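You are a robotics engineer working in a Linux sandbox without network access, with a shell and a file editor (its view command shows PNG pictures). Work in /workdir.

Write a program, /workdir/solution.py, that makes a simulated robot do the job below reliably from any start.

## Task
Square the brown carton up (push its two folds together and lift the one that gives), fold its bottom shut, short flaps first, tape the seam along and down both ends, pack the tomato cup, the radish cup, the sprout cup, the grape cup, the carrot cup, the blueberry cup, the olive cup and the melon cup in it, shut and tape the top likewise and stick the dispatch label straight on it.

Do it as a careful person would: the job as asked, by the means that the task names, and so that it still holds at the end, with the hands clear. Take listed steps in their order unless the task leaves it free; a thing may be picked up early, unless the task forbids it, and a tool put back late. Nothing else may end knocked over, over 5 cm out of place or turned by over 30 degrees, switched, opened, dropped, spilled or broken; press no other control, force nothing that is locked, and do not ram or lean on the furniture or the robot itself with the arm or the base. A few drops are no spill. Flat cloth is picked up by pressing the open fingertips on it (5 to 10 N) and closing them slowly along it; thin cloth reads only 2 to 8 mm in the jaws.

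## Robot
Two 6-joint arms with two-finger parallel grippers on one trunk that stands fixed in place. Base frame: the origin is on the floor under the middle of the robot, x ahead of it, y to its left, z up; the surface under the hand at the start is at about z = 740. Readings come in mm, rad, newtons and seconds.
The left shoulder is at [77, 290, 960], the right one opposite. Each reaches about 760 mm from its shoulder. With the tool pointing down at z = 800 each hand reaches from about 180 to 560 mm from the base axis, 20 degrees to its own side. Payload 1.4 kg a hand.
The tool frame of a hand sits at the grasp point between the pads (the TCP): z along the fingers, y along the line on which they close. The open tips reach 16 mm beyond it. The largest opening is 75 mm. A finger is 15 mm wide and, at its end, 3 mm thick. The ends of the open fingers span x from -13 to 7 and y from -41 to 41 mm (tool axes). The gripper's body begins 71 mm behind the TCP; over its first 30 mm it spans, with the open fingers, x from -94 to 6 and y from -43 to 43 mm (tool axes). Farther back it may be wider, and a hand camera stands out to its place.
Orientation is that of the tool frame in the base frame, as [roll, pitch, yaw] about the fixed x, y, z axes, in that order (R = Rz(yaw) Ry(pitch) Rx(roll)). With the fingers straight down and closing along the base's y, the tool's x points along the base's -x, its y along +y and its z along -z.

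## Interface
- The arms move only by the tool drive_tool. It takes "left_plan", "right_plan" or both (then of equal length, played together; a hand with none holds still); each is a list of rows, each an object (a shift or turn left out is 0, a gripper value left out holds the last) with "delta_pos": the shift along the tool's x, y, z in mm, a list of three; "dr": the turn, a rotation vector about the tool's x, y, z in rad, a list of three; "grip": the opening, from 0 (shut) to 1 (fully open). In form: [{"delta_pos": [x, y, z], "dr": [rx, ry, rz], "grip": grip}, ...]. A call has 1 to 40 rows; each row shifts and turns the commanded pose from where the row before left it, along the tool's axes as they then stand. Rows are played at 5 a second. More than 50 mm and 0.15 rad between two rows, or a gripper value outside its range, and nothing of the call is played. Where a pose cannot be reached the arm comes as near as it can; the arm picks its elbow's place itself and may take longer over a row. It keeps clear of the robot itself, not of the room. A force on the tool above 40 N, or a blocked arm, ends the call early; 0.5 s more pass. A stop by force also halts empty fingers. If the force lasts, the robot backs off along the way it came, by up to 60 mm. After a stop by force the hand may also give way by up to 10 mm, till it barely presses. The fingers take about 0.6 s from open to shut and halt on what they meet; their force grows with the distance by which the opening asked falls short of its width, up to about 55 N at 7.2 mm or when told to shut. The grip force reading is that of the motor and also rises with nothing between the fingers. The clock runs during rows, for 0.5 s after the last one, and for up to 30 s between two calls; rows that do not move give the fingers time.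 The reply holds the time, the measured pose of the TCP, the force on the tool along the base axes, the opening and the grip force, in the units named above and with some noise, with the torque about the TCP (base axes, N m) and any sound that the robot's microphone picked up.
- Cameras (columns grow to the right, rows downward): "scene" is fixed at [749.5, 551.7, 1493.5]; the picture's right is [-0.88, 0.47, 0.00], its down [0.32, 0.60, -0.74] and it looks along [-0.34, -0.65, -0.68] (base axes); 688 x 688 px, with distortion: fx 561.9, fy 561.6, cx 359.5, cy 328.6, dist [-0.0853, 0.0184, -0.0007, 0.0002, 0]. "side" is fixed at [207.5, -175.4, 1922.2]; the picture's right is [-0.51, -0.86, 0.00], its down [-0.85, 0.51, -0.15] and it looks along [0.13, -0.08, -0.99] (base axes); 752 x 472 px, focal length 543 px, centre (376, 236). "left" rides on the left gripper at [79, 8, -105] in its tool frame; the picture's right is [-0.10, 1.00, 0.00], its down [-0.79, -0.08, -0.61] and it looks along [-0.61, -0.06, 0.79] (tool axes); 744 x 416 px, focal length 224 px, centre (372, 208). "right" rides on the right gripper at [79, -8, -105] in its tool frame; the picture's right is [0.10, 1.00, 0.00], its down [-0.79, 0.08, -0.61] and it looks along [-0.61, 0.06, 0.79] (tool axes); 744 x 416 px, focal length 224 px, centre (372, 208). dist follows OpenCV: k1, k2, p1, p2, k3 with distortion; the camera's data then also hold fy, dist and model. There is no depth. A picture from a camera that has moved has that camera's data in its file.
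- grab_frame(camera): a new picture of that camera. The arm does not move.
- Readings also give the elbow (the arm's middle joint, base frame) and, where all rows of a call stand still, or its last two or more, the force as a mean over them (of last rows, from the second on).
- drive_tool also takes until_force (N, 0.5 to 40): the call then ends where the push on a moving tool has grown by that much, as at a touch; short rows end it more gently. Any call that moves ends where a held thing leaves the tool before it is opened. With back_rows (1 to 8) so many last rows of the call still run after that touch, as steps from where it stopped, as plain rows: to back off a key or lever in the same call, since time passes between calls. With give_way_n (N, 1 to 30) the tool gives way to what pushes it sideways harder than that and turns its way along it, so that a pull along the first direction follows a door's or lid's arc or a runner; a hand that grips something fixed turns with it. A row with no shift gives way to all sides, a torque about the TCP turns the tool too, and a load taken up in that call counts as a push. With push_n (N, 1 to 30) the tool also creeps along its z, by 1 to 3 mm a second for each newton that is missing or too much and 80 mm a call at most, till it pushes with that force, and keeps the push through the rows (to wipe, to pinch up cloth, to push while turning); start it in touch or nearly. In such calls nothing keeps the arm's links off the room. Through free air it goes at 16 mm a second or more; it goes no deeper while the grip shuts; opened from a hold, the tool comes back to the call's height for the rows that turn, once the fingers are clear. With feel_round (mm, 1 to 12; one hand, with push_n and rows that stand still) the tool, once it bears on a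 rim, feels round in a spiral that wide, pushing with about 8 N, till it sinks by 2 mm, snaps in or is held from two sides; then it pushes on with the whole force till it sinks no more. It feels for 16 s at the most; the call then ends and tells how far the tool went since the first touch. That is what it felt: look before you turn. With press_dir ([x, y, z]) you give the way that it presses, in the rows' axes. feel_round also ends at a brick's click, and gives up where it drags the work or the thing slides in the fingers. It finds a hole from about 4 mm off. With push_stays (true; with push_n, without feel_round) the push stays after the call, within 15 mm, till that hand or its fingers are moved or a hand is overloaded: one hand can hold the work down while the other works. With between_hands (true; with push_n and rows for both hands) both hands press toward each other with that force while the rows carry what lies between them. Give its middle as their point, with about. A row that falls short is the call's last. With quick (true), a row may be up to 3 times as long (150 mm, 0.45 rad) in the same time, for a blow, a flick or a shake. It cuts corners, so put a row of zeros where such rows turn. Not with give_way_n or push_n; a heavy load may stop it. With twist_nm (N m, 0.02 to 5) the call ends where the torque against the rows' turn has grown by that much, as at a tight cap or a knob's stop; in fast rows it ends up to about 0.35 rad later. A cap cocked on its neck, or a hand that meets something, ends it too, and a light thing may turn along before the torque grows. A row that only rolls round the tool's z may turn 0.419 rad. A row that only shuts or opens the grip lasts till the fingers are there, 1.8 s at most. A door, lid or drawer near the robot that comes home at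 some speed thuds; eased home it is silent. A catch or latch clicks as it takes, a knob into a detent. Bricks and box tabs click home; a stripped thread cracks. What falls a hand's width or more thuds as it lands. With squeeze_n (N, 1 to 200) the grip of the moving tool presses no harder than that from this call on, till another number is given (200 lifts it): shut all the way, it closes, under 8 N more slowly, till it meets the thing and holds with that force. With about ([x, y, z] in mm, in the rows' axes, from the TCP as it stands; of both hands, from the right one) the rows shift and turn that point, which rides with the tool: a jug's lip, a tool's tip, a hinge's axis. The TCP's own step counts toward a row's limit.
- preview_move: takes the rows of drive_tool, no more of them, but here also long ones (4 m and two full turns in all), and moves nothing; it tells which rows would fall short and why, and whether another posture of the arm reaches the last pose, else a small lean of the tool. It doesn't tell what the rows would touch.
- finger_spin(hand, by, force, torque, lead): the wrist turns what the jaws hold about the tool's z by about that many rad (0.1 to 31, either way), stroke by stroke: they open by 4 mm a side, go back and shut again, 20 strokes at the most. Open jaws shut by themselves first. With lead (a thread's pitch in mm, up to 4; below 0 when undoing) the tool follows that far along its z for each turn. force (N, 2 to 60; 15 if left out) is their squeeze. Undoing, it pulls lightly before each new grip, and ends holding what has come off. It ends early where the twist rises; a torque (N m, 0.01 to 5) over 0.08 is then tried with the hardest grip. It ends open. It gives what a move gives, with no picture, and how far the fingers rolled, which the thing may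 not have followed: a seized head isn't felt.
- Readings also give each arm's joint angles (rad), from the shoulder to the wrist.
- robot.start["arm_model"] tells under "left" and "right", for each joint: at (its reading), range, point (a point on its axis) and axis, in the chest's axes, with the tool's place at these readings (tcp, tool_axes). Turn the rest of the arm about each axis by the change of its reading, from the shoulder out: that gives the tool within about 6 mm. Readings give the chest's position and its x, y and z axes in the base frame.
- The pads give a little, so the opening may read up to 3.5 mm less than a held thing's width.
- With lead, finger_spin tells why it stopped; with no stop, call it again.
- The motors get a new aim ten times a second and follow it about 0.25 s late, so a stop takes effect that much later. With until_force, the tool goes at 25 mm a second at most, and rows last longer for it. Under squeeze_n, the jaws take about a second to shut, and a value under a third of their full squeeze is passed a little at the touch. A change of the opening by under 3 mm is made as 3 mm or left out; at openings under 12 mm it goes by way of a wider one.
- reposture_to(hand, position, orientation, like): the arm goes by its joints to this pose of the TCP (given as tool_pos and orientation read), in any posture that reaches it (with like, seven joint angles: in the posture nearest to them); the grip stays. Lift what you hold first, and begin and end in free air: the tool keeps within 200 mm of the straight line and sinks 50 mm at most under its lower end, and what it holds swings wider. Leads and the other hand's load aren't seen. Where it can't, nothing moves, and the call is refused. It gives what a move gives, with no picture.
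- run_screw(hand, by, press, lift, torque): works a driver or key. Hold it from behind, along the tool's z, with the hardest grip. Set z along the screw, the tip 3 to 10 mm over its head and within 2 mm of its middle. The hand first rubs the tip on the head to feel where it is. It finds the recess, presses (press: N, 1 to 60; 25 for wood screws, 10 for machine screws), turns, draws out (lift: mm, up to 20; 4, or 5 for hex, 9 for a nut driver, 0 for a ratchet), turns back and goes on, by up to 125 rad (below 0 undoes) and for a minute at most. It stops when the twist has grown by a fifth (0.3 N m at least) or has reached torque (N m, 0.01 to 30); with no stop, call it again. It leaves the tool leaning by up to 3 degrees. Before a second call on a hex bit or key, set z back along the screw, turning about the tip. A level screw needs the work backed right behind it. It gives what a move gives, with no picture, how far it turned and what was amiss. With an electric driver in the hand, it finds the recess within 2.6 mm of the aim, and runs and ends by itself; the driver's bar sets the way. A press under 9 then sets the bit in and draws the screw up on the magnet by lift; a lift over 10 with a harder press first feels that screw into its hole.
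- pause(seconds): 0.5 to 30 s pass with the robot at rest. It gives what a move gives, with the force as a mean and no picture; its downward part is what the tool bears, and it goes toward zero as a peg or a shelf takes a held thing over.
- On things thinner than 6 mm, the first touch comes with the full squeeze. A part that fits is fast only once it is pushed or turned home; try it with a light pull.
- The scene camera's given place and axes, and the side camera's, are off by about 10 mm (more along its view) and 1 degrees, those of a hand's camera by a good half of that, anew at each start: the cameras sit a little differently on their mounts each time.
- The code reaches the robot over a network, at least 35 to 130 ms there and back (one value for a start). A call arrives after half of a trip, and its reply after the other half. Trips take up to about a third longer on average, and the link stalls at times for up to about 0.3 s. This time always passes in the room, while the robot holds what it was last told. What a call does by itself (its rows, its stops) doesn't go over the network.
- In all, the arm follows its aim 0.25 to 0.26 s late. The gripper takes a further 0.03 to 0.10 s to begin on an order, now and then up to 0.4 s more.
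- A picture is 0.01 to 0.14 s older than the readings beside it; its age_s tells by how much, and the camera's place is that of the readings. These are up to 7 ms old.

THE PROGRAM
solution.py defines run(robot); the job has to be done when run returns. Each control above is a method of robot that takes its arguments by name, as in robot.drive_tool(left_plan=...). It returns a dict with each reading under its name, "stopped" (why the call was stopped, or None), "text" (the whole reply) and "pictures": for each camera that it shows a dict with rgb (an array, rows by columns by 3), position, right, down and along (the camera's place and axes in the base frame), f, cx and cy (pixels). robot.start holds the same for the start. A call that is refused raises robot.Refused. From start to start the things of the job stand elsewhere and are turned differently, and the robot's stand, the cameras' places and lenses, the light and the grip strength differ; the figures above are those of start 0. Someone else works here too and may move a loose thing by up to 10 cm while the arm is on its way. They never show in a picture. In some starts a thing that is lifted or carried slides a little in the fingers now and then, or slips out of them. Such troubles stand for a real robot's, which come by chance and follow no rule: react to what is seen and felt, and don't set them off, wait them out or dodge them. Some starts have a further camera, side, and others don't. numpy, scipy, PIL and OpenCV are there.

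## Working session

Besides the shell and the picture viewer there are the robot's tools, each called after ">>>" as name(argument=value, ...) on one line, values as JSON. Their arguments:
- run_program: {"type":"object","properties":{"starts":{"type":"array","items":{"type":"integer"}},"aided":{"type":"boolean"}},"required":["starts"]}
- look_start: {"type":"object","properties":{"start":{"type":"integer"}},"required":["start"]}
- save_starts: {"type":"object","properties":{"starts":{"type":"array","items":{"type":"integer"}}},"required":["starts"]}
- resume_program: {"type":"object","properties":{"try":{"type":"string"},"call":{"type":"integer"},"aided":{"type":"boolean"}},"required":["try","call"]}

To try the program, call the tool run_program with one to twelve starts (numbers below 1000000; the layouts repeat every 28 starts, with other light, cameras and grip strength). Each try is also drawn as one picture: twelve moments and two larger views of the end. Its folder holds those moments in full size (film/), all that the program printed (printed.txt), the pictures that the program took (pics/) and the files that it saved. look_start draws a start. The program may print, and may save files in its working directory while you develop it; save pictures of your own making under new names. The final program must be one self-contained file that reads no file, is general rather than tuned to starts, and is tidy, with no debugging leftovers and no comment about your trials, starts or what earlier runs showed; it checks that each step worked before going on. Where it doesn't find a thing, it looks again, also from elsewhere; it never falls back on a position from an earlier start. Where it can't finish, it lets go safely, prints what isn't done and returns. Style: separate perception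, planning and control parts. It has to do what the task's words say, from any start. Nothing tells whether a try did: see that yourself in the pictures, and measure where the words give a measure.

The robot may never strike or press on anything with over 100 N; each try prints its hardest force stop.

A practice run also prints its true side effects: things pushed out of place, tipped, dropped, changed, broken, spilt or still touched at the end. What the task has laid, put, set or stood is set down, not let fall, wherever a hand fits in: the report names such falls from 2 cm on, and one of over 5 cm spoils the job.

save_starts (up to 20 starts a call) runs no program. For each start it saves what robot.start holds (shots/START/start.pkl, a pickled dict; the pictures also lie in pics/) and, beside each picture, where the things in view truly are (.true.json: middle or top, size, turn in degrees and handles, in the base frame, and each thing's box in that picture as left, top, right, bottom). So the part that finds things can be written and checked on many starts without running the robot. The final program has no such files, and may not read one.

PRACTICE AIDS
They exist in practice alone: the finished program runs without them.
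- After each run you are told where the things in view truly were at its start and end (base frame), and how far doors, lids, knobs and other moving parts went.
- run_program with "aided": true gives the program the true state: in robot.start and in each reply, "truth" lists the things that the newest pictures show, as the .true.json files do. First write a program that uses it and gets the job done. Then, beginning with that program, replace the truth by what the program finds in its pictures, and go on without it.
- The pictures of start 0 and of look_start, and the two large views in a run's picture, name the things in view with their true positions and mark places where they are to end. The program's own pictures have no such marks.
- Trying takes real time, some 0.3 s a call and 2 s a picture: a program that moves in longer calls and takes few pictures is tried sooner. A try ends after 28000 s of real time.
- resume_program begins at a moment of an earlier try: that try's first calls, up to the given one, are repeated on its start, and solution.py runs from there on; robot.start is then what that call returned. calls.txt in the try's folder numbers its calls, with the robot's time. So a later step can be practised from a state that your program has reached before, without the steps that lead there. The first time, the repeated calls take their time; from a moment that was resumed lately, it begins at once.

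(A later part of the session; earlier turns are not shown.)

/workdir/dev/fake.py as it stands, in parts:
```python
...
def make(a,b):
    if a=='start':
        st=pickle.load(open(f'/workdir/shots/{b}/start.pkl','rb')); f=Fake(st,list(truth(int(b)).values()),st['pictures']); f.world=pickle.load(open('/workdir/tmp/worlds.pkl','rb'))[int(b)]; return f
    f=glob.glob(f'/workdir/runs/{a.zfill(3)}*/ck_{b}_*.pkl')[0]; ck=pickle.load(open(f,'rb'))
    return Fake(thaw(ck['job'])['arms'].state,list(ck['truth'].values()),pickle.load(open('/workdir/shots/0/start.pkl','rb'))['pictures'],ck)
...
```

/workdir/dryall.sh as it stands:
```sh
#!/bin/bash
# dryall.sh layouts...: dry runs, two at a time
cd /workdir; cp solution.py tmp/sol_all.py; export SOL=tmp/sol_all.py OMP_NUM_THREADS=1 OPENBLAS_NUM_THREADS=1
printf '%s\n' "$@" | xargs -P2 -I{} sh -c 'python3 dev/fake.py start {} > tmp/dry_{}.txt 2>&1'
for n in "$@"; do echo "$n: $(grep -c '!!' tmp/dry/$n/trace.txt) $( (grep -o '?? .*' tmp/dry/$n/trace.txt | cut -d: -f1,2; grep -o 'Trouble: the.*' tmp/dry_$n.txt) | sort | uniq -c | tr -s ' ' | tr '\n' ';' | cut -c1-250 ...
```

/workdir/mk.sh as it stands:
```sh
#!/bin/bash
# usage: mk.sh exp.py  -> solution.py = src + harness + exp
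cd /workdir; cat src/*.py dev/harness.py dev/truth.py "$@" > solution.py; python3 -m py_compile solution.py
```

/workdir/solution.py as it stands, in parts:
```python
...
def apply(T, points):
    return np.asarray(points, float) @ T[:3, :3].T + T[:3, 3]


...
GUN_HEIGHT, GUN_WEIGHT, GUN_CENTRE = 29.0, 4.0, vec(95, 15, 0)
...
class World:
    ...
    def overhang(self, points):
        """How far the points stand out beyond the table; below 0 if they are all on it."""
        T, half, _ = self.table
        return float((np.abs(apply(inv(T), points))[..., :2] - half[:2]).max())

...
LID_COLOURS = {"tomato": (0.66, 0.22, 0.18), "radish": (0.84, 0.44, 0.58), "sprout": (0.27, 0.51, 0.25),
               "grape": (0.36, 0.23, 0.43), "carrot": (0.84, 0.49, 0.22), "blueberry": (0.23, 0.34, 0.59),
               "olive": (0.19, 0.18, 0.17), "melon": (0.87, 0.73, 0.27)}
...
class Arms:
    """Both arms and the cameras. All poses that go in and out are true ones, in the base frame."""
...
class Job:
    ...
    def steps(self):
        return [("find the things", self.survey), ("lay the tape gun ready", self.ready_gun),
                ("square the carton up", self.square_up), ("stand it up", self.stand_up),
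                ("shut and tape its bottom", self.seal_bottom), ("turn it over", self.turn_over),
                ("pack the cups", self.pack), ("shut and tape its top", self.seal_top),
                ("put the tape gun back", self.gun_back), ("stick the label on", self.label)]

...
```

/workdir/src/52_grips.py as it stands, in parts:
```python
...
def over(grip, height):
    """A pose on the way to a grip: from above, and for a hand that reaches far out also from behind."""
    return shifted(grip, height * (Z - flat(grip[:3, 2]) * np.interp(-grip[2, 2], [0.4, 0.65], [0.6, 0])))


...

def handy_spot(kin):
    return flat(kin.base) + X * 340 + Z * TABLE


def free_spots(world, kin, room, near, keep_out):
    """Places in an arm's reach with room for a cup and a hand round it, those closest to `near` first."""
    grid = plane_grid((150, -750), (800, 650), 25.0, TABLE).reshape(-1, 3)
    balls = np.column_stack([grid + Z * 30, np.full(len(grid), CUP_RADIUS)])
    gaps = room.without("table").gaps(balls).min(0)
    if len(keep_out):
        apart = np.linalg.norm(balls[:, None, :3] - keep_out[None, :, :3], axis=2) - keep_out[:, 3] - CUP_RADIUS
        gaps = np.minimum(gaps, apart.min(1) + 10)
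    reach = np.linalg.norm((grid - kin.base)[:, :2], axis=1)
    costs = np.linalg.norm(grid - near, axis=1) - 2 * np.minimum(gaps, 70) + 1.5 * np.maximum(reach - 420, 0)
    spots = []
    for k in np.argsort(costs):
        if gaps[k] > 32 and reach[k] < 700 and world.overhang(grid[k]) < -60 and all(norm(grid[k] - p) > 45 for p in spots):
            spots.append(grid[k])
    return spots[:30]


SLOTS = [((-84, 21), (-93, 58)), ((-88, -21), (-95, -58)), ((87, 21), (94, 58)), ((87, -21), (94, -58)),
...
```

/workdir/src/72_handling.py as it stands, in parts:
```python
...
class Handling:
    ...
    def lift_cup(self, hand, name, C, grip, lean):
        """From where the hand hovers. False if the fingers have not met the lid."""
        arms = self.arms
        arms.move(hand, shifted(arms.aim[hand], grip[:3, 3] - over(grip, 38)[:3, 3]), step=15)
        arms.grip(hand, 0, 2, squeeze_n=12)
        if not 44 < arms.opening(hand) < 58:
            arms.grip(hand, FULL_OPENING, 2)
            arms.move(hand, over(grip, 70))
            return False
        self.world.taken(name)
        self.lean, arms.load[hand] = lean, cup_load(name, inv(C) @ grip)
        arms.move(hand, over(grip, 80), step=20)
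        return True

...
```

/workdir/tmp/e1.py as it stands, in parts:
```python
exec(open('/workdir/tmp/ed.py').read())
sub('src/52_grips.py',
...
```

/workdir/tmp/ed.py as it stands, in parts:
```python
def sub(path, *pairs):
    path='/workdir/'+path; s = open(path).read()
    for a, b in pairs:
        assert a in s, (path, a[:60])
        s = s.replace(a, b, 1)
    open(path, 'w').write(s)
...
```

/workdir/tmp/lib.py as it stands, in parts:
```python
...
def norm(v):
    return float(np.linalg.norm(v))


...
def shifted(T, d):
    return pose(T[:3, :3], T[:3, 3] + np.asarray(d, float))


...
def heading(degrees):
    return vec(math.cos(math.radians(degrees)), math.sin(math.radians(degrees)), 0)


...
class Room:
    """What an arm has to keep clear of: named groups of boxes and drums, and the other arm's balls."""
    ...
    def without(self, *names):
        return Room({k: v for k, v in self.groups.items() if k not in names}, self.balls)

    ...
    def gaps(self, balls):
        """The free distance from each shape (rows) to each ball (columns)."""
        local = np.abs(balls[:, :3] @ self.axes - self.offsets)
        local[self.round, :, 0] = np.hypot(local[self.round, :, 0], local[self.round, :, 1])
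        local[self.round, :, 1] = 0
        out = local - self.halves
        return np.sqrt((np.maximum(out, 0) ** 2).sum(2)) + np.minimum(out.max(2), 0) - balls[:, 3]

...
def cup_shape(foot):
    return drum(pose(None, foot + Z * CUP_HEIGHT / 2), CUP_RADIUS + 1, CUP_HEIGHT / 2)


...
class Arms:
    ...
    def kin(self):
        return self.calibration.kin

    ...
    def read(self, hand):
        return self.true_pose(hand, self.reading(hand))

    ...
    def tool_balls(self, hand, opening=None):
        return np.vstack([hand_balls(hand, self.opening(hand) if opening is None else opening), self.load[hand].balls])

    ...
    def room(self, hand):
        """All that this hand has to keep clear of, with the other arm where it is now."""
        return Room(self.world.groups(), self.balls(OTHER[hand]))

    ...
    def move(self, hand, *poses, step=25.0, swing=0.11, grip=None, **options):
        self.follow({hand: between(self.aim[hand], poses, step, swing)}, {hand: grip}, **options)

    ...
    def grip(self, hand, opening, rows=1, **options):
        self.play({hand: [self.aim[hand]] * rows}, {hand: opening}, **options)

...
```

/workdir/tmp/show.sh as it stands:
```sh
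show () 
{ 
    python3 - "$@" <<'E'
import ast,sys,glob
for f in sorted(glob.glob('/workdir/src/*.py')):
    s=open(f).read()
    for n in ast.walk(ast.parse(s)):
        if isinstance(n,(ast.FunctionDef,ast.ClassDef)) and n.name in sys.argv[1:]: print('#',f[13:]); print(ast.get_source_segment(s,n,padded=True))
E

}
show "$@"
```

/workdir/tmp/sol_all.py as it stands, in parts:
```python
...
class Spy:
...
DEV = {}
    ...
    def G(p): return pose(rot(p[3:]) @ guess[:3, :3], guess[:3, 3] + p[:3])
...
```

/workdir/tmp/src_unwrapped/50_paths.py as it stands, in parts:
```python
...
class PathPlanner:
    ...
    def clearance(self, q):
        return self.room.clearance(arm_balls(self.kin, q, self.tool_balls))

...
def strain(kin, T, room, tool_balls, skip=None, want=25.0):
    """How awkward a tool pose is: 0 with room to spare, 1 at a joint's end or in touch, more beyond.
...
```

```bash
cd /workdir; cat > dev/x17.py <<'E'


def run(robot):
    row_to, drive = Arms.row_to, Arms.drive
    rows = []
    def logged(self, hand, T):
        load = self.load[hand]
        if load.name and load.width:
            p = apply(T @ load.frame, Z * 30 if load.name in LID_COLOURS else GUN_CENTRE)
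            who = [f.name for f in traceback.extract_stack() if f.name in ("lift_cup", "leave_cup", "lower_into_carton", "take_gun", "leave_gun", "lay_strip")]
            rows.append((load.name, who[-1] if who else "?", *np.round(p).tolist(), round(-self.world.overhang(p))))
        return row_to(self, hand, T)
    Arms.row_to = logged
    steps(robot)
    pickle.dump(rows, open("carried.pkl", "wb"))
E
./mk.sh dev/x17.py; grep -n "^import" dev/harness.py; (time ./dryall.sh 0 1 2 4 5 6 7 8 9 10 11 12 13 14 15 16 17 18 19 20 21 22 23 24 25 26 27) > tmp/dryall.txt 2>&1 &
sleep 1; cp tmp/final_v1.py solution.py; sed -n 88,112p src/46_finding.py; sed -n 100,122p src/52_grips.py
```

```text
4:import sys, pickle, os, glob, time, traceback
    paper, dark = (Plan(views, material, TABLE + FEEDER_HEIGHT, *around(guess)) for material in (white_paper, dark_plastic))
    L, score = paper.best(lambda yaw: paper.over(table, 30) * paper.means(oblong(*LABEL_HALF), yaw, 72) * dark.means(
        lambda x, y: oblong(*LABEL_HALF, hollow=16)(x, y) & (y > -28), yaw, 100), range(-170, 20, 5))
    x, share, _ = fit_shapes([Outline(view, white_paper) for view in views], lambda x: feeder_shapes(nudged(L, x))[1:],
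                          vec(8, 8, 4), (9, 5, 4))
    return nudged(L, x) if score > 0.35 and share > 0.5 else None


def find_table(views, carton):
    """The table top that the carton lies on, as a flat box."""
    plan = Plan(views, wood, TABLE)
    points, gains = plan.grid[::3, ::3].reshape(-1, 3), ((plan.values - 0.55) * plan.seen)[::3, ::3].ravel()

    def top(x):
        return box(pose(turn(Z, x[0])) @ pose(None, [(x[1] + x[2]) / 2, (x[3] + x[4]) / 2, TABLE]),
                   [(x[2] - x[1]) / 2, (x[4] - x[3]) / 2, 0])

    def cost(x):
        T, half, _ = top(x)
        return -gains @ ramp((half[:2] - np.abs((points - T[:3, 3]) @ T[:3, :2])).min(1), -8, 8)

    seeds = [(yaw, *(c[0] + vec(-150, 350)), *(c[1] + vec(-500, 500)))
             for yaw in range(-60, 61, 15) for c in [carton.T[:3, 3] @ turn(Z, yaw)]]
    return top(minimise(cost, [minimise(cost, seeds, (4, 50, 70, 70, 70), 40)[0]], (1, 10, 30, 20, 20), 30)[0])

    """The floor lies lower between the short flaps."""
    return apply(carton.T, [*spot, FLOOR - (BOARD if abs(spot[0]) < HALF_LENGTH - FLAP else 0)])


def plan_packing(kin, hand, room, carton, spot, lean):
    """How a hand at this lean stands a cup near a spot in the carton: the strain, and its poses from above the flaps
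    down. Close to the edge of a short flap a cup would tilt."""
    fingers, things = close_hand(hand, RELEASE), room.without("table")

    def way_in(p):
        foot = on_floor(carton, spot + p[1:])
        inward, outward = flat(carton.T[:3, 3] - foot), cross(foot - kin.base, Z)
        grip = cup_grip(np.zeros(3), bearing(carton.T[:3, 0] * SIDE[hand]) + p[0], lean)
        return [pose(turn(outward, tilt), foot + Z * up + inward * share) @ grip
                for up, tilt, share in ((190, 18, 0.2), (76, 4, 0.08), (36, 0, 0), (0, 0, 0))]

    def trouble(p):
        way, cup = way_in(p), np.append(on_floor(carton, spot + p[1:]) + Z * 50, CUP_RADIUS)
        value = max(*[strain(kin, T, room, fingers, want=9)[0] for T in way[1::2]], 1 - kin.slack(way[0]) / 0.25,
                    1 - things.gaps(cup[None]).min() / 9)
        brink = abs(abs(spot[0] + p[1]) - (HALF_LENGTH - FLAP))
        return value + abs(p[0]) / 150 + norm(p[1:]) / 30 + max(0, 14 - brink) / 4
```

```bash
cd /workdir; python3 - <<'E'
import glob,re,os
for p in sorted(glob.glob('runs/1[1-3]*/printed.txt')):
    t=open(p).read()
    names=re.findall(r'the (\w+) has slipped out of the (left|right)',t)
    names=[n for n in names if n[0]!='gun']
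    f=p.replace('printed','trace')
    if not names or not os.path.exists(f): continue
    L=open(f).read().split('\n')
    for i,l in enumerate(L):
        if 'held thing left' in l and re.search('lift_cup|leave_cup|lower_into',l):
            m=re.search(r'([LR])\[([^\]]*)\]',l); 
            nxt=next((k for k in L[i+2:] if 'lift_cup' in k),'')
            how=[k for k in L[i+2:i+80] if 'right_cup' in k or 'fallen' in k]
            m2=re.search(r'([LR])\[([^\]]*)\]',nxt)
            print(f.split('/')[1],names[0][0],l.split()[2][:10],m.group(0),'->',m2 and m2.group(0),'fallen' if how else '')
E
```

```text
114_start198 grape leave_cup: L[323 432 840] -> L[248 458 776] 
114_start201 radish lift_cup:2 R[ 246 -668  881] -> R[ 265 -734  773] 
114_start201 radish lift_cup:2 L[225 358 882] -> L[274 423 775] 
115_start288 melon lift_cup:2 L[394 307 876] -> L[352 242 777] 
115_start292 tomato lift_cup:2 L[360 198 876] -> L[590  58 793] 
118_start300 carrot lift_cup:2 L[575 189 879] -> L[628 174 774] 
118_start300 carrot lift_cup:2 L[332 484 858] -> L[336 477 798] 
118_start305 carrot lower_into L[ 370  215 1000] -> L[327 307 767] 
118_start308 grape lower_into L[490 293 962] -> L[480 318 795] 
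118_start308 grape lower_into L[514 189 988] -> None 
126_start310 melon lift_cup:2 L[506  59 876] -> L[566  73 774] 
126_start310 melon lift_cup:2 R[ 345 -581  874] -> R[ 323 -658  778] 
126_start310 melon lift_cup:2 R[ 391 -294  876] -> R[ 397 -218  777] 
126_start310 melon lift_cup:2 L[216 180 879] -> L[214 179 799] 
126_start315 melon lower_into L[399 297 877] -> L[368 238 777] 
126_start319 olive lift_cup:2 L[400 295 868] -> L[402 292 796] 
126_start321 grape lift_cup:2 L[361 259 876] -> L[509 185 796] 
126_start322 melon lift_cup:2 L[394 300 871] -> L[389 379 775] 
132_start332 olive lift_cup:2 L[391 295 874] -> L[386 381 775] 
134_start321 tomato lower_into L[387 256 996] -> L[412 333 797] 
134_start332 tomato lift_cup:2 L[357 429 877] -> L[462 404 793] 
134_start335 radish lift_cup:2 R[ 431 -544  870] -> R[ 434 -558  793] 
134_start335 radish leave_cup: L[486 289 900] -> L[639 267 773] 
134_start341 grape lift_cup:2 L[349 283 874] -> L[259 206 778] 
```

```bash
cd /workdir; for i in $(seq 57); do grep -q real tmp/dryall.txt && break; sleep 10; done; cat tmp/dryall.txt | cut -c1-100 | tail -5; ls tmp/dry/*/carried.pkl | wc -l
```

```text
16
```

```bash
cd /workdir; for i in $(seq 57); do grep -q real tmp/dryall.txt && break; sleep 10; done; cat tmp/dryall.txt | cut -c1-100 | tr '\n' '|'; echo; cat > tmp/edge.py <<'E'
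import pickle, glob, itertools, numpy as np
tot=[];
for n in range(28):
    try: rows=pickle.load(open(f'tmp/dry/{n}/carried.pkl','rb'))
    except Exception: continue
    out=[]
    for name,g in itertools.groupby(rows,key=lambda r:r[0]):
        g=list(g)
        if name=='tape gun':
            m=min(r[5] for r in g)
            if m<70: out.append(f'gun:{m}')
            continue
        a,m=g[0][5],min(r[5] for r in g); tot.append((a,m,name))
        if m<110: out.append(f'{name[:3]}:{a}' + (f'/{m}' if m<a-8 else ''))
    print(n,' '.join(out))
t=np.array([x[:2] for x in tot]); print(len(t),[(d,round((t[:,0]<d).mean(),2),round((t[:,1]<d).mean(),2)) for d in (0,40,60,80,100,130)])
E
python3 tmp/edge.py
```

```text
0: 0   t=1467|1: 0   t=1413|2: 0   t=1430|4: 0   t=1444|5: 0   t=1408|6: 0   t=1439|7: 0   t=1422|8: 0   t=1394|9: 0   t=1376|10: 0   t=1405|11: 1   t=1421|12: 0   t=1407|13: 0   t=1394|14: 0   t=1448|15: 0   t=1371|16: 0   t=1404|17: 0   t=1384|18: 2   t=1360|19: 0   t=1469|20: 0   t=1386|21: 0   t=1371|22: 0   t=1368|23: 0   t=1403|24: 2   t=1374|25: 0   t=1396|26: 1   t=1379|27: 0  FAILED in ready_gun call 44 the cups cannot be moved out of the way t=52||real	15m16.795s|user	29m7.259s|sys	0m13.476s|
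0 tom:105 gra:227/82 gun:61 gun:61 tom:109 rad:73 gra:82 gun:61
1 tom:104/69 mel:255/86 tom:69 rad:53 mel:86
2 mel:327/105 rad:85 spr:65 gra:49 mel:105
4 tom:102/65 spr:343/94 tom:65 spr:94 mel:83
5 tom:44 rad:53 gra:64
6 tom:130/62 tom:62 rad:76
7 rad:59 spr:74
8 gun:61 gun:61 spr:62 gra:72 gun:61
9 rad:93 blu:274/109
10 car:91 tom:90 rad:40 spr:89 gra:319/83 car:168/106 oli:294/88 mel:193/75
11 rad:84
12 car:268/82 rad:99 car:82
13 rad:95 tom:50
14 tom:83/61 blu:235/108 tom:61 rad:87 blu:108 oli:93
15 rad:82/67 tom:57
16 mel:265/84 tom:77 rad:53 blu:70 mel:84
17 gra:83 tom:82 rad:98 gra:109
18 rad:97 car:85 tom:72 rad:317/90 spr:290/106 gra:260/78 car:160/100 blu:56 oli:232/82 mel:68
19 tom:315/64 spr:174/60 mel:233/61 car:88 tom:64 rad:88 spr:60 gra:133/81 car:196/104 oli:280/85 mel:61
20 tom:111/84 gun:66 gun:66 tom:84 oli:106 gun:66
21 rad:50 car:68
22 rad:80 spr:66
23 rad:54 gra:64
24 gra:100
25 rad:84/61 gra:99
26 mel:209/79 rad:99 mel:79
27 
322 [(0, np.float64(0.0), np.float64(0.0)), (40, np.float64(0.0), np.float64(0.0)), (60, np.float64(0.04), np.float64(0.04)), (80, np.float64(0.11), np.float64(0.14)), (100, np.float64(0.2), np.float64(0.26)), (130, np.float64(0.28), np.float64(0.38))]
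```

```bash
cd /workdir; cat tmp/dry_27.txt | tail -8 | cut -c1-200; grep -v "look\|grab" tmp/dry/27/trace.txt | tail -14 | cut -c1-110; sed -n 1,107p src/80_job.py; bash tmp/show.sh plan_cup_move best_move grip_strain work_space cups_among
```

```text
[survey 2] FAILED in ready_gun call 44 the cups cannot be moved out of the way
t=52
    try: getattr(job, name)()
         ~~~~~~~~~~~~~~~~~~^^
  File "/workdir/tmp/sol_all.py", line 3247, in ready_gun
    self.make_room()
    ~~~~~~~~~~~~~~^^
  File "/workdir/tmp/sol_all.py", line 3228, in make_room
    self.insist(lambda: self.handling.clear(balls), lambda: not world.fallen and not cups_among(world, balls),
    ~~~~~~~~~~~^^^^^^^^^^^^^^^^^^^^^^^^^^^^^^^^^^^^^^^^^^^^^^^^^^^^^^^^^^^^^^^^^^^^^^^^^^^^^^^^^^^^^^^^^^^^^^^
                "the cups cannot be moved out of the way")
                ^^^^^^^^^^^^^^^^^^^^^^^^^^^^^^^^^^^^^^^^^^
  File "/workdir/tmp/sol_all.py", line 3216, in insist
    raise Trouble(failure)
sol.Trouble: the cups cannot be moved out of the way



# ================================================================= the job

class Job:
    """The steps, each with its check."""

    def __init__(self, robot):
        self.world = World()
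        self.arms = Arms(robot, self.world)
        self.eyes = Eyes(self.arms)
        self.handling, self.folding = Handling(self.arms, self.eyes), Folding(self.arms, self.eyes)
        self.taping, self.labelling = Taping(self.arms, self.eyes), Labelling(self.arms, self.eyes)
        self.site = self.gun_home = self.gun_rest = None

    def steps(self):
        return [("find the things", self.survey), ("lay the tape gun ready", self.ready_gun),
                ("square the carton up", self.square_up), ("stand it up", self.stand_up),
                ("shut and tape its bottom", self.seal_bottom), ("turn it over", self.turn_over),
                ("pack the cups", self.pack), ("shut and tape its top", self.seal_top),
                ("put the tape gun back", self.gun_back), ("stick the label on", self.label)]

    def free_hands(self):
        """Sets down what the hands hold, and takes them off the work."""
        arms = self.arms
        for hand in 2 * HANDS:
            if arms.load[hand].name in (None, "carton", "label"):
                with contextlib.suppress(Trouble):
                    arms.withdraw(hand)
        for hand in 3 * HANDS:
            with contextlib.suppress(Trouble):
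                self.handling.put_aside(hand, self.gun_rest)
        if any(load.name for load in arms.load.values()):
            raise Trouble("there is no place to set down what the hands hold")

    def insist(self, action, done, failure, tries=3.0):
        """Does an action till a check finds it done. A slip counts as less than a failed try."""
        while tries > 0:
            tries -= 1
            try:
                action()
            except Trouble as trouble:
                print("Trouble:", trouble)
                tries += 0.7 * isinstance(trouble, Slip)
                self.free_hands()
            if done():
                return
        raise Trouble(failure)

    def survey(self):
        self.eyes.survey()
        self.site = plan_site(self.world)
        if max(norm(flat(self.site[:3, 3] - self.arms.kin[hand].base)) for hand in HANDS) > 580:
            raise Trouble("no part of the table is in reach of both hands")

    def make_room(self):
        world = self.world
        shapes, hands = work_space(self.arms.kin, world.carton, self.site)
        balls = np.vstack([hands, filling(shapes), gun_space(self.gun_rest)])
        self.insist(lambda: self.handling.clear(balls), lambda: not world.fallen and not cups_among(world, balls),
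                    "the cups cannot be moved out of the way")

    def gun_lies_at(self, G):
        far, angle = gap(self.world.gun, G)
        return far < 15 and angle < 0.14

    def move_gun(self, G):
        def there():
            self.eyes.gun()
            return self.gun_lies_at(G)

        self.insist(lambda: self.handling.leave_gun(G, self.handling.take_gun(CARRY_GRIP, TAPING_GRIP, goal=G)), there,
                    "the tape gun does not get to its place")

    def ready_gun(self):
        self.gun_home = self.eyes.gun()
        self.gun_rest = plan_gun_rest(self.arms.kin["right"], self.world,
                                      work_space(self.arms.kin, self.world.carton, self.site)[0])
        self.make_room()
        self.move_gun(self.gun_rest)

    def square_up(self):
        eyes, world = self.eyes, self.world

        def skew():
            plan = Squaring(world.carton, self.site)
            return eyes.carton(*HANDS, or_else=[plan.carton(other) for other in (2, 45, 88)]).skew

        def handy():
            far, angle = gap(eyes.carton(*HANDS).T, handy_place(world.carton, self.site).T)
            return far < 18 and angle < 0.08

        def pop():
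            self.make_room()
            if not handy():
                self.insist(lambda: self.folding.fetch(plan_fetch(self.arms.kin, world.carton, self.site)), handy,
                            "the flat carton does not slide")
            self.folding.pop(Squaring(world.carton, self.site))

        self.insist(pop, lambda: skew() > 20, "the carton does not open")
        self.insist(lambda: self.folding.bend_past_square(Squaring(world.carton, self.site)), lambda: skew() > 78,
                    "the carton does not stay square")

    def tip_carton(self, action, after):
        """Has an action turn the carton onto another of its sides."""
        def tipped():
            self.eyes.carton(*HANDS, or_else=[before, after])
# 52_grips.py
def grip_strain(kin, hand, room, grip):
    if kin.slack(grip) <= 0:
        return 9.0
    return max(strain(kin, T, room, hand_balls(hand, FULL_OPENING), want=18)[0] for T in (grip, over(grip, 70)))
# 52_grips.py
def best_move(kin, hand, room, takes, spots):
    """Given ways (strain, heading) to take a cup, by lean: the best (strain, lean, heading, spot, heading there) by
    which to stand it on one of the spots."""
    plans = []
    for lean, (value, head) in takes.items():
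        for rank, spot in enumerate(spots if value < 1 else []):
            there, last = grip_options(kin, hand, room, spot, lean)
            plans.append((max(value, there) + abs(lean) / 250 + rank / 40, lean, head, spot, last))
            if there < 0.3:
                break
    return min(plans, key=lambda plan: plan[0], default=(9.0,))
# 52_grips.py
def plan_cup_move(kin, hand, room, foot, spots):
    takes = {lean: grip_options(kin, hand, room, foot, lean) for lean in (-15, 0, 15, 30, 42, 52, 60, 66, 69)}
    return best_move(kin, hand, room, takes, spots)
# 52_grips.py
def cups_among(world, balls):
    return [name for name, foot in world.cups.items() if Room({name: [cup_shape(foot)]}).clearance(balls) < 12]
# 54_carton_moves.py
def work_space(kins, carton, site):
    """The shapes that the carton passes through from lying flat to being packed, and balls for the hands that open it."""
    plan, stages = Squaring(handy_place(carton, site), site), plan_fetch(kins, carton, site)
    tubes = [stage.carton(2) for stage in stages] + [plan.carton(skew, plan.slide) for skew in (30, 90, 150)]
    tips = [stage.beside_folds(3) for stage in stages]
    tips += [plan.beside_folds(3), plan.rise(60, 9), plan.rise(105, 6),
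             (plan.tip(plan.slide - 30, 20, 40), plan.beside_folds(3)[1])]
    shapes = [box(site @ pose(None, [-20, 15, 0]), [HALF_LENGTH + 65, HALF_WIDTH + 85, 150]),
              box(packing_site(site), [HALF_LENGTH + 40, HALF_WIDTH + 45, 150]),
              drum(shifted(site, X * 8), 180, 150), box(shifted(plan.beside_folds(3)[1], Z * 15), [60, 22, 10])]
    return shapes + [shape for tube in tubes for shape in tube.shapes()], \
        np.vstack([placed(T, hand_balls(hand, 0)) for pair in tips for hand, T in zip(HANDS, pair)])
```

```bash
cd /workdir; sed -n 175,200p src/72_handling.py; cat > tmp/d27.py <<'E'
import sys, os
os.environ['SOL']='tmp/sol_all.py'
sys.argv=['x']; src=open('dev/fake.py').read().split("if __name__")[0]; exec(src)
robot=make('start','27'); os.chdir('tmp/dry/27')
H=G['Handling']; pm=G['plan_cup_move']
def logged(kin,hand,room,foot,spots):
    r=pm(kin,hand,room,foot,spots); print(hand,np.round(foot),len(spots),np.round(r[0],2), r[1:4], np.round([G['grip_options'](kin,hand,room,foot,l)[0] for l in (-15,0,15,30,42,52,60,66,69)],1)); return r
G['plan_cup_move']=logged
for v in G.values():
    if hasattr(v,'__globals__'): v.__globals__['plan_cup_move']=logged; break
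G['run'](robot)
E
python3 tmp/d27.py 2>&1 | grep -v "^ \|Traceback" | cut -c1-220 | head -30; python3 - <<'E'
import json,glob
for f in glob.glob('/workdir/shots/27/pics/*scene.true.json'):
    j=json.load(open(f)); j=j if isinstance(j,list) else j.get('things',j)
    print([(t['name'],np) for t in j for np in [t.get('middle')]][:14])
E
```

```text
    def clear(self, balls):
        """Stands fallen cups up, and moves those that stand among the balls out of the way."""
        for name in list(self.world.fallen):
            self.find(self.hand_for(name), name)
        for name in cups_among(self.world, balls):
            self.shift_cup(name, self.world.cups[name], balls)

    def put_aside(self, hand, gun_rest):
        """Sets down the cup or the gun that a hand holds."""
        arms, load = self.arms, self.arms.load[hand]
        if load.name == "tape gun":
            arms.move(hand, shifted(arms.read(hand), Z * 40), step=10)
            self.leave_gun(gun_rest, self.gun_grip)
        elif load.name in LID_COLOURS:
            room = arms.room(hand)
            spots = free_spots(self.world, arms.kin[hand], room, arms.read(hand)[:3, 3], np.zeros((0, 4)))
            _, head, k = min((*grip_options(arms.kin[hand], hand, room, spot, self.lean), k) for k, spot in enumerate(spots))
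            self.stand_cup(hand, load.name, spots[k], head)

    def lift_gun(self, grip, sure):
        """False if the gun is no longer seen where it was, or the fingers have not met its handle."""
        arms, hand = self.arms, "right"
        T = self.world.gun @ grip
        arms.travel(hand, shifted(T, Z * 110), grip=52)
        arms.move(hand, shifted(T, Z * 45))
[survey 2] left [500. 260. 740.] 18 0.07 (15, -5.220257911953901, array([475., 275., 740.])) [0.1 0.1 0.  0.  0.  0.  0.  0.6 0.9]
left [475. 275. 740.] 19 0.03 (0, 26.525101364650965, array([475., 275., 740.])) [0.1 0.  0.  0.  0.  0.  0.  0.6 0.9]
left [475. 275. 740.] 19 0.03 (0, 26.525101364650965, array([475., 275., 740.])) [0.1 0.  0.  0.  0.  0.  0.  0.6 0.9]
FAILED in ready_gun call 44 the cups cannot be moved out of the way
[('brown carton', None), ('tomato cup', None), ('brown carton inside', None), ('radish cup', None), ('sprout cup', None), ('grape cup', None), ('carrot cup', None), ('blueberry cup', None), ('olive cup', None), ('melon cup', None), ('dispatch label', None), ('brown carton back bottom flap', None), ('brown carton back wall', None), ('brown carton front bottom flap', None)]
```

```bash
cd /workdir; bash tmp/show.sh strain cup_shape | head -24; python3 - <<'E'
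exec(open('/workdir/tmp/ed.py').read())
sub('src/52_grips.py',
("""    for k in np.argsort(costs):
        if gaps[k] > 32 and reach[k] < 700 and world.overhang(grid[k]) < -60 and all(norm(grid[k] - p) > 45 for p in spots):
            spots.append(grid[k])
    return spots[:30]
""","""    for k in np.argsort(costs):
        if gaps[k] > 32 and reach[k] < 700 and world.overhang(grid[k]) < -60 and all(norm(grid[k] - p) > 45 for p in spots):
            if not len(keep_out) or cup_clearance(grid[k], keep_out) > 17:
                spots.append(grid[k])
    return spots[:30]
"""),
("""def cups_among(world, balls):
    return [name for name, foot in world.cups.items() if Room({name: [cup_shape(foot)]}).clearance(balls) < 12]
""","""def cups_among(world, balls):
    return [name for name, foot in world.cups.items() if cup_clearance(foot, balls) < 12]
"""),
("""def handy_spot(kin):""","""def plan_lift(world, kin, room, tool_balls, grip):
    \"\"\"The poses by which a cup is lifted. It is not held high by the table's edge, if there is room to draw it inward.\"\"\"
    def nearness(shift):
        return max(world.overhang(grip[:3, 3] + shift), -125) + norm(shift) / 4

    shifts = sorted((heading(way) * far for way in range(0, 360, 15) for far in (30, 50, 70, 90)), key=nearness)
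    for shift in (shift for shift in shifts if nearness(shift) < nearness(0 * Z) - 10):
        way = [shifted(grip, Z * 14 + shift * share) for share in (0, 0.25, 0.5, 0.75, 1)]
        way.append(over(way[-1], 66))
        if all(strain(kin, T, room.without("table"), tool_balls, want=30)[0] < 0.5 for T in way[1:]):
            return way
    return [over(grip, 80)]


def handy_spot(kin):"""),
("""def free_spots(""","""def cup_clearance(foot, balls):
    return Room({"cup": [cup_shape(foot)]}).clearance(balls)


def free_spots("""))
sub('src/72_handling.py',("""        arms.move(hand, over(grip, 80), step=20)
        return True""","""        arms.move(hand, *plan_lift(self.world, arms.kin[hand], arms.room(hand), arms.tool_balls(hand), grip), step=20)
        return True"""))
E
bash tmp/show.sh between | head -20; grep -n "def without" -A6 src/50_paths.py
```

```text
# 35_things.py
def cup_shape(foot):
    return drum(pose(None, foot + Z * CUP_HEIGHT / 2), CUP_RADIUS + 1, CUP_HEIGHT / 2)
# 50_paths.py
def strain(kin, T, room, tool_balls, skip=None, want=25.0):
    """How awkward a tool pose is: 0 with room to spare, 1 at a joint's end or in touch, more beyond.
    The balls that `skip` picks may touch. Also gives the arm's balls."""
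    q = kin.inverse(T)
    if q is None:
        return 6 + norm(T[:3, 3] - kin.base) / 200, None
    balls = arm_balls(kin, q, tool_balls)
    tested = balls if skip is None else np.delete(balls, skip, 0)
    return max(0.0, 1 - kin.margin(q) / 0.35, 1 - room.clearance(tested) / want), balls
# 60_arms.py
def between(start, poses, step, swing):
    """Evenly spaced poses from the start through the given ones."""
    out = []
    for goal in poses:
        far, angle = gap(start, goal)
        count = max(1, math.ceil(far / step - 1e-6), math.ceil(angle / swing - 1e-6))
        out += [blend(start, goal, (k + 1) / count) for k in range(count)]
        start = goal
    return out
```

```bash
cd /workdir; ./mk.sh dev/x17.py; (./dryall.sh 27 1 2 5 10 18 19 21 23 16 > tmp/dryall.txt 2>&1; echo real >> tmp/dryall.txt) & sleep 1; cp tmp/final_v1.py solution.py; for i in $(seq 57); do grep -q real tmp/dryall.txt && break; sleep 10; done; cat tmp/dryall.txt | cut -c1-100 | tr '\n' '|'; echo; python3 - <<'E'
import pickle, itertools
for n in (27,1,2,5,10,18,19,21,23,16):
    rows=pickle.load(open(f'/workdir/tmp/dry/{n}/carried.pkl','rb')); out=[]
    for (name,who),g in itertools.groupby(rows,key=lambda r:r[:2]):
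        g=list(g)
        if who=='lift_cup' and g[0][5]<110: out.append(f'{name[:3]}:{g[0][5]}>{g[-1][5]}')
    print(n,*out)
E
```

```text
27: 0   t=1440|1: 0   t=1417|2: 0   t=1434|5: 0   t=1411|10: 0   t=1407|18: 2   t=1365|19: 0   t=1472|21: 0   t=1372|23: 0   t=1404|16: 0   t=1409|real|
27 rad:81>124
1 tom:104>134 tom:69>117 rad:53>79 mel:86>129
2 rad:85>129 spr:65>125 gra:49>139 mel:105>126
5 tom:44>73 rad:53>98 gra:64>130 oli:60>128
10 tom:90>90 rad:40>40 spr:89>124
18 rad:97>123 tom:72>122 blu:56>126 mel:68>118
19 tom:64>107 rad:88>127 spr:60>108 mel:61>128
21 rad:50>110 car:68>138
23 rad:54>89 gra:64>64
16 tom:77>103 tom:82>82 rad:53>116 blu:70>140 mel:84>127
```

```bash
cd /workdir; cat src/*.py > solution.py; cp solution.py tmp/final_v2.py; md5sum solution.py; grep -c "plan_lift" solution.py; grep -c "DEV\|truth" solution.py
```

```text
ed1fd3c0d72218a2a1158bbc84adc3f2  solution.py
2
0
```

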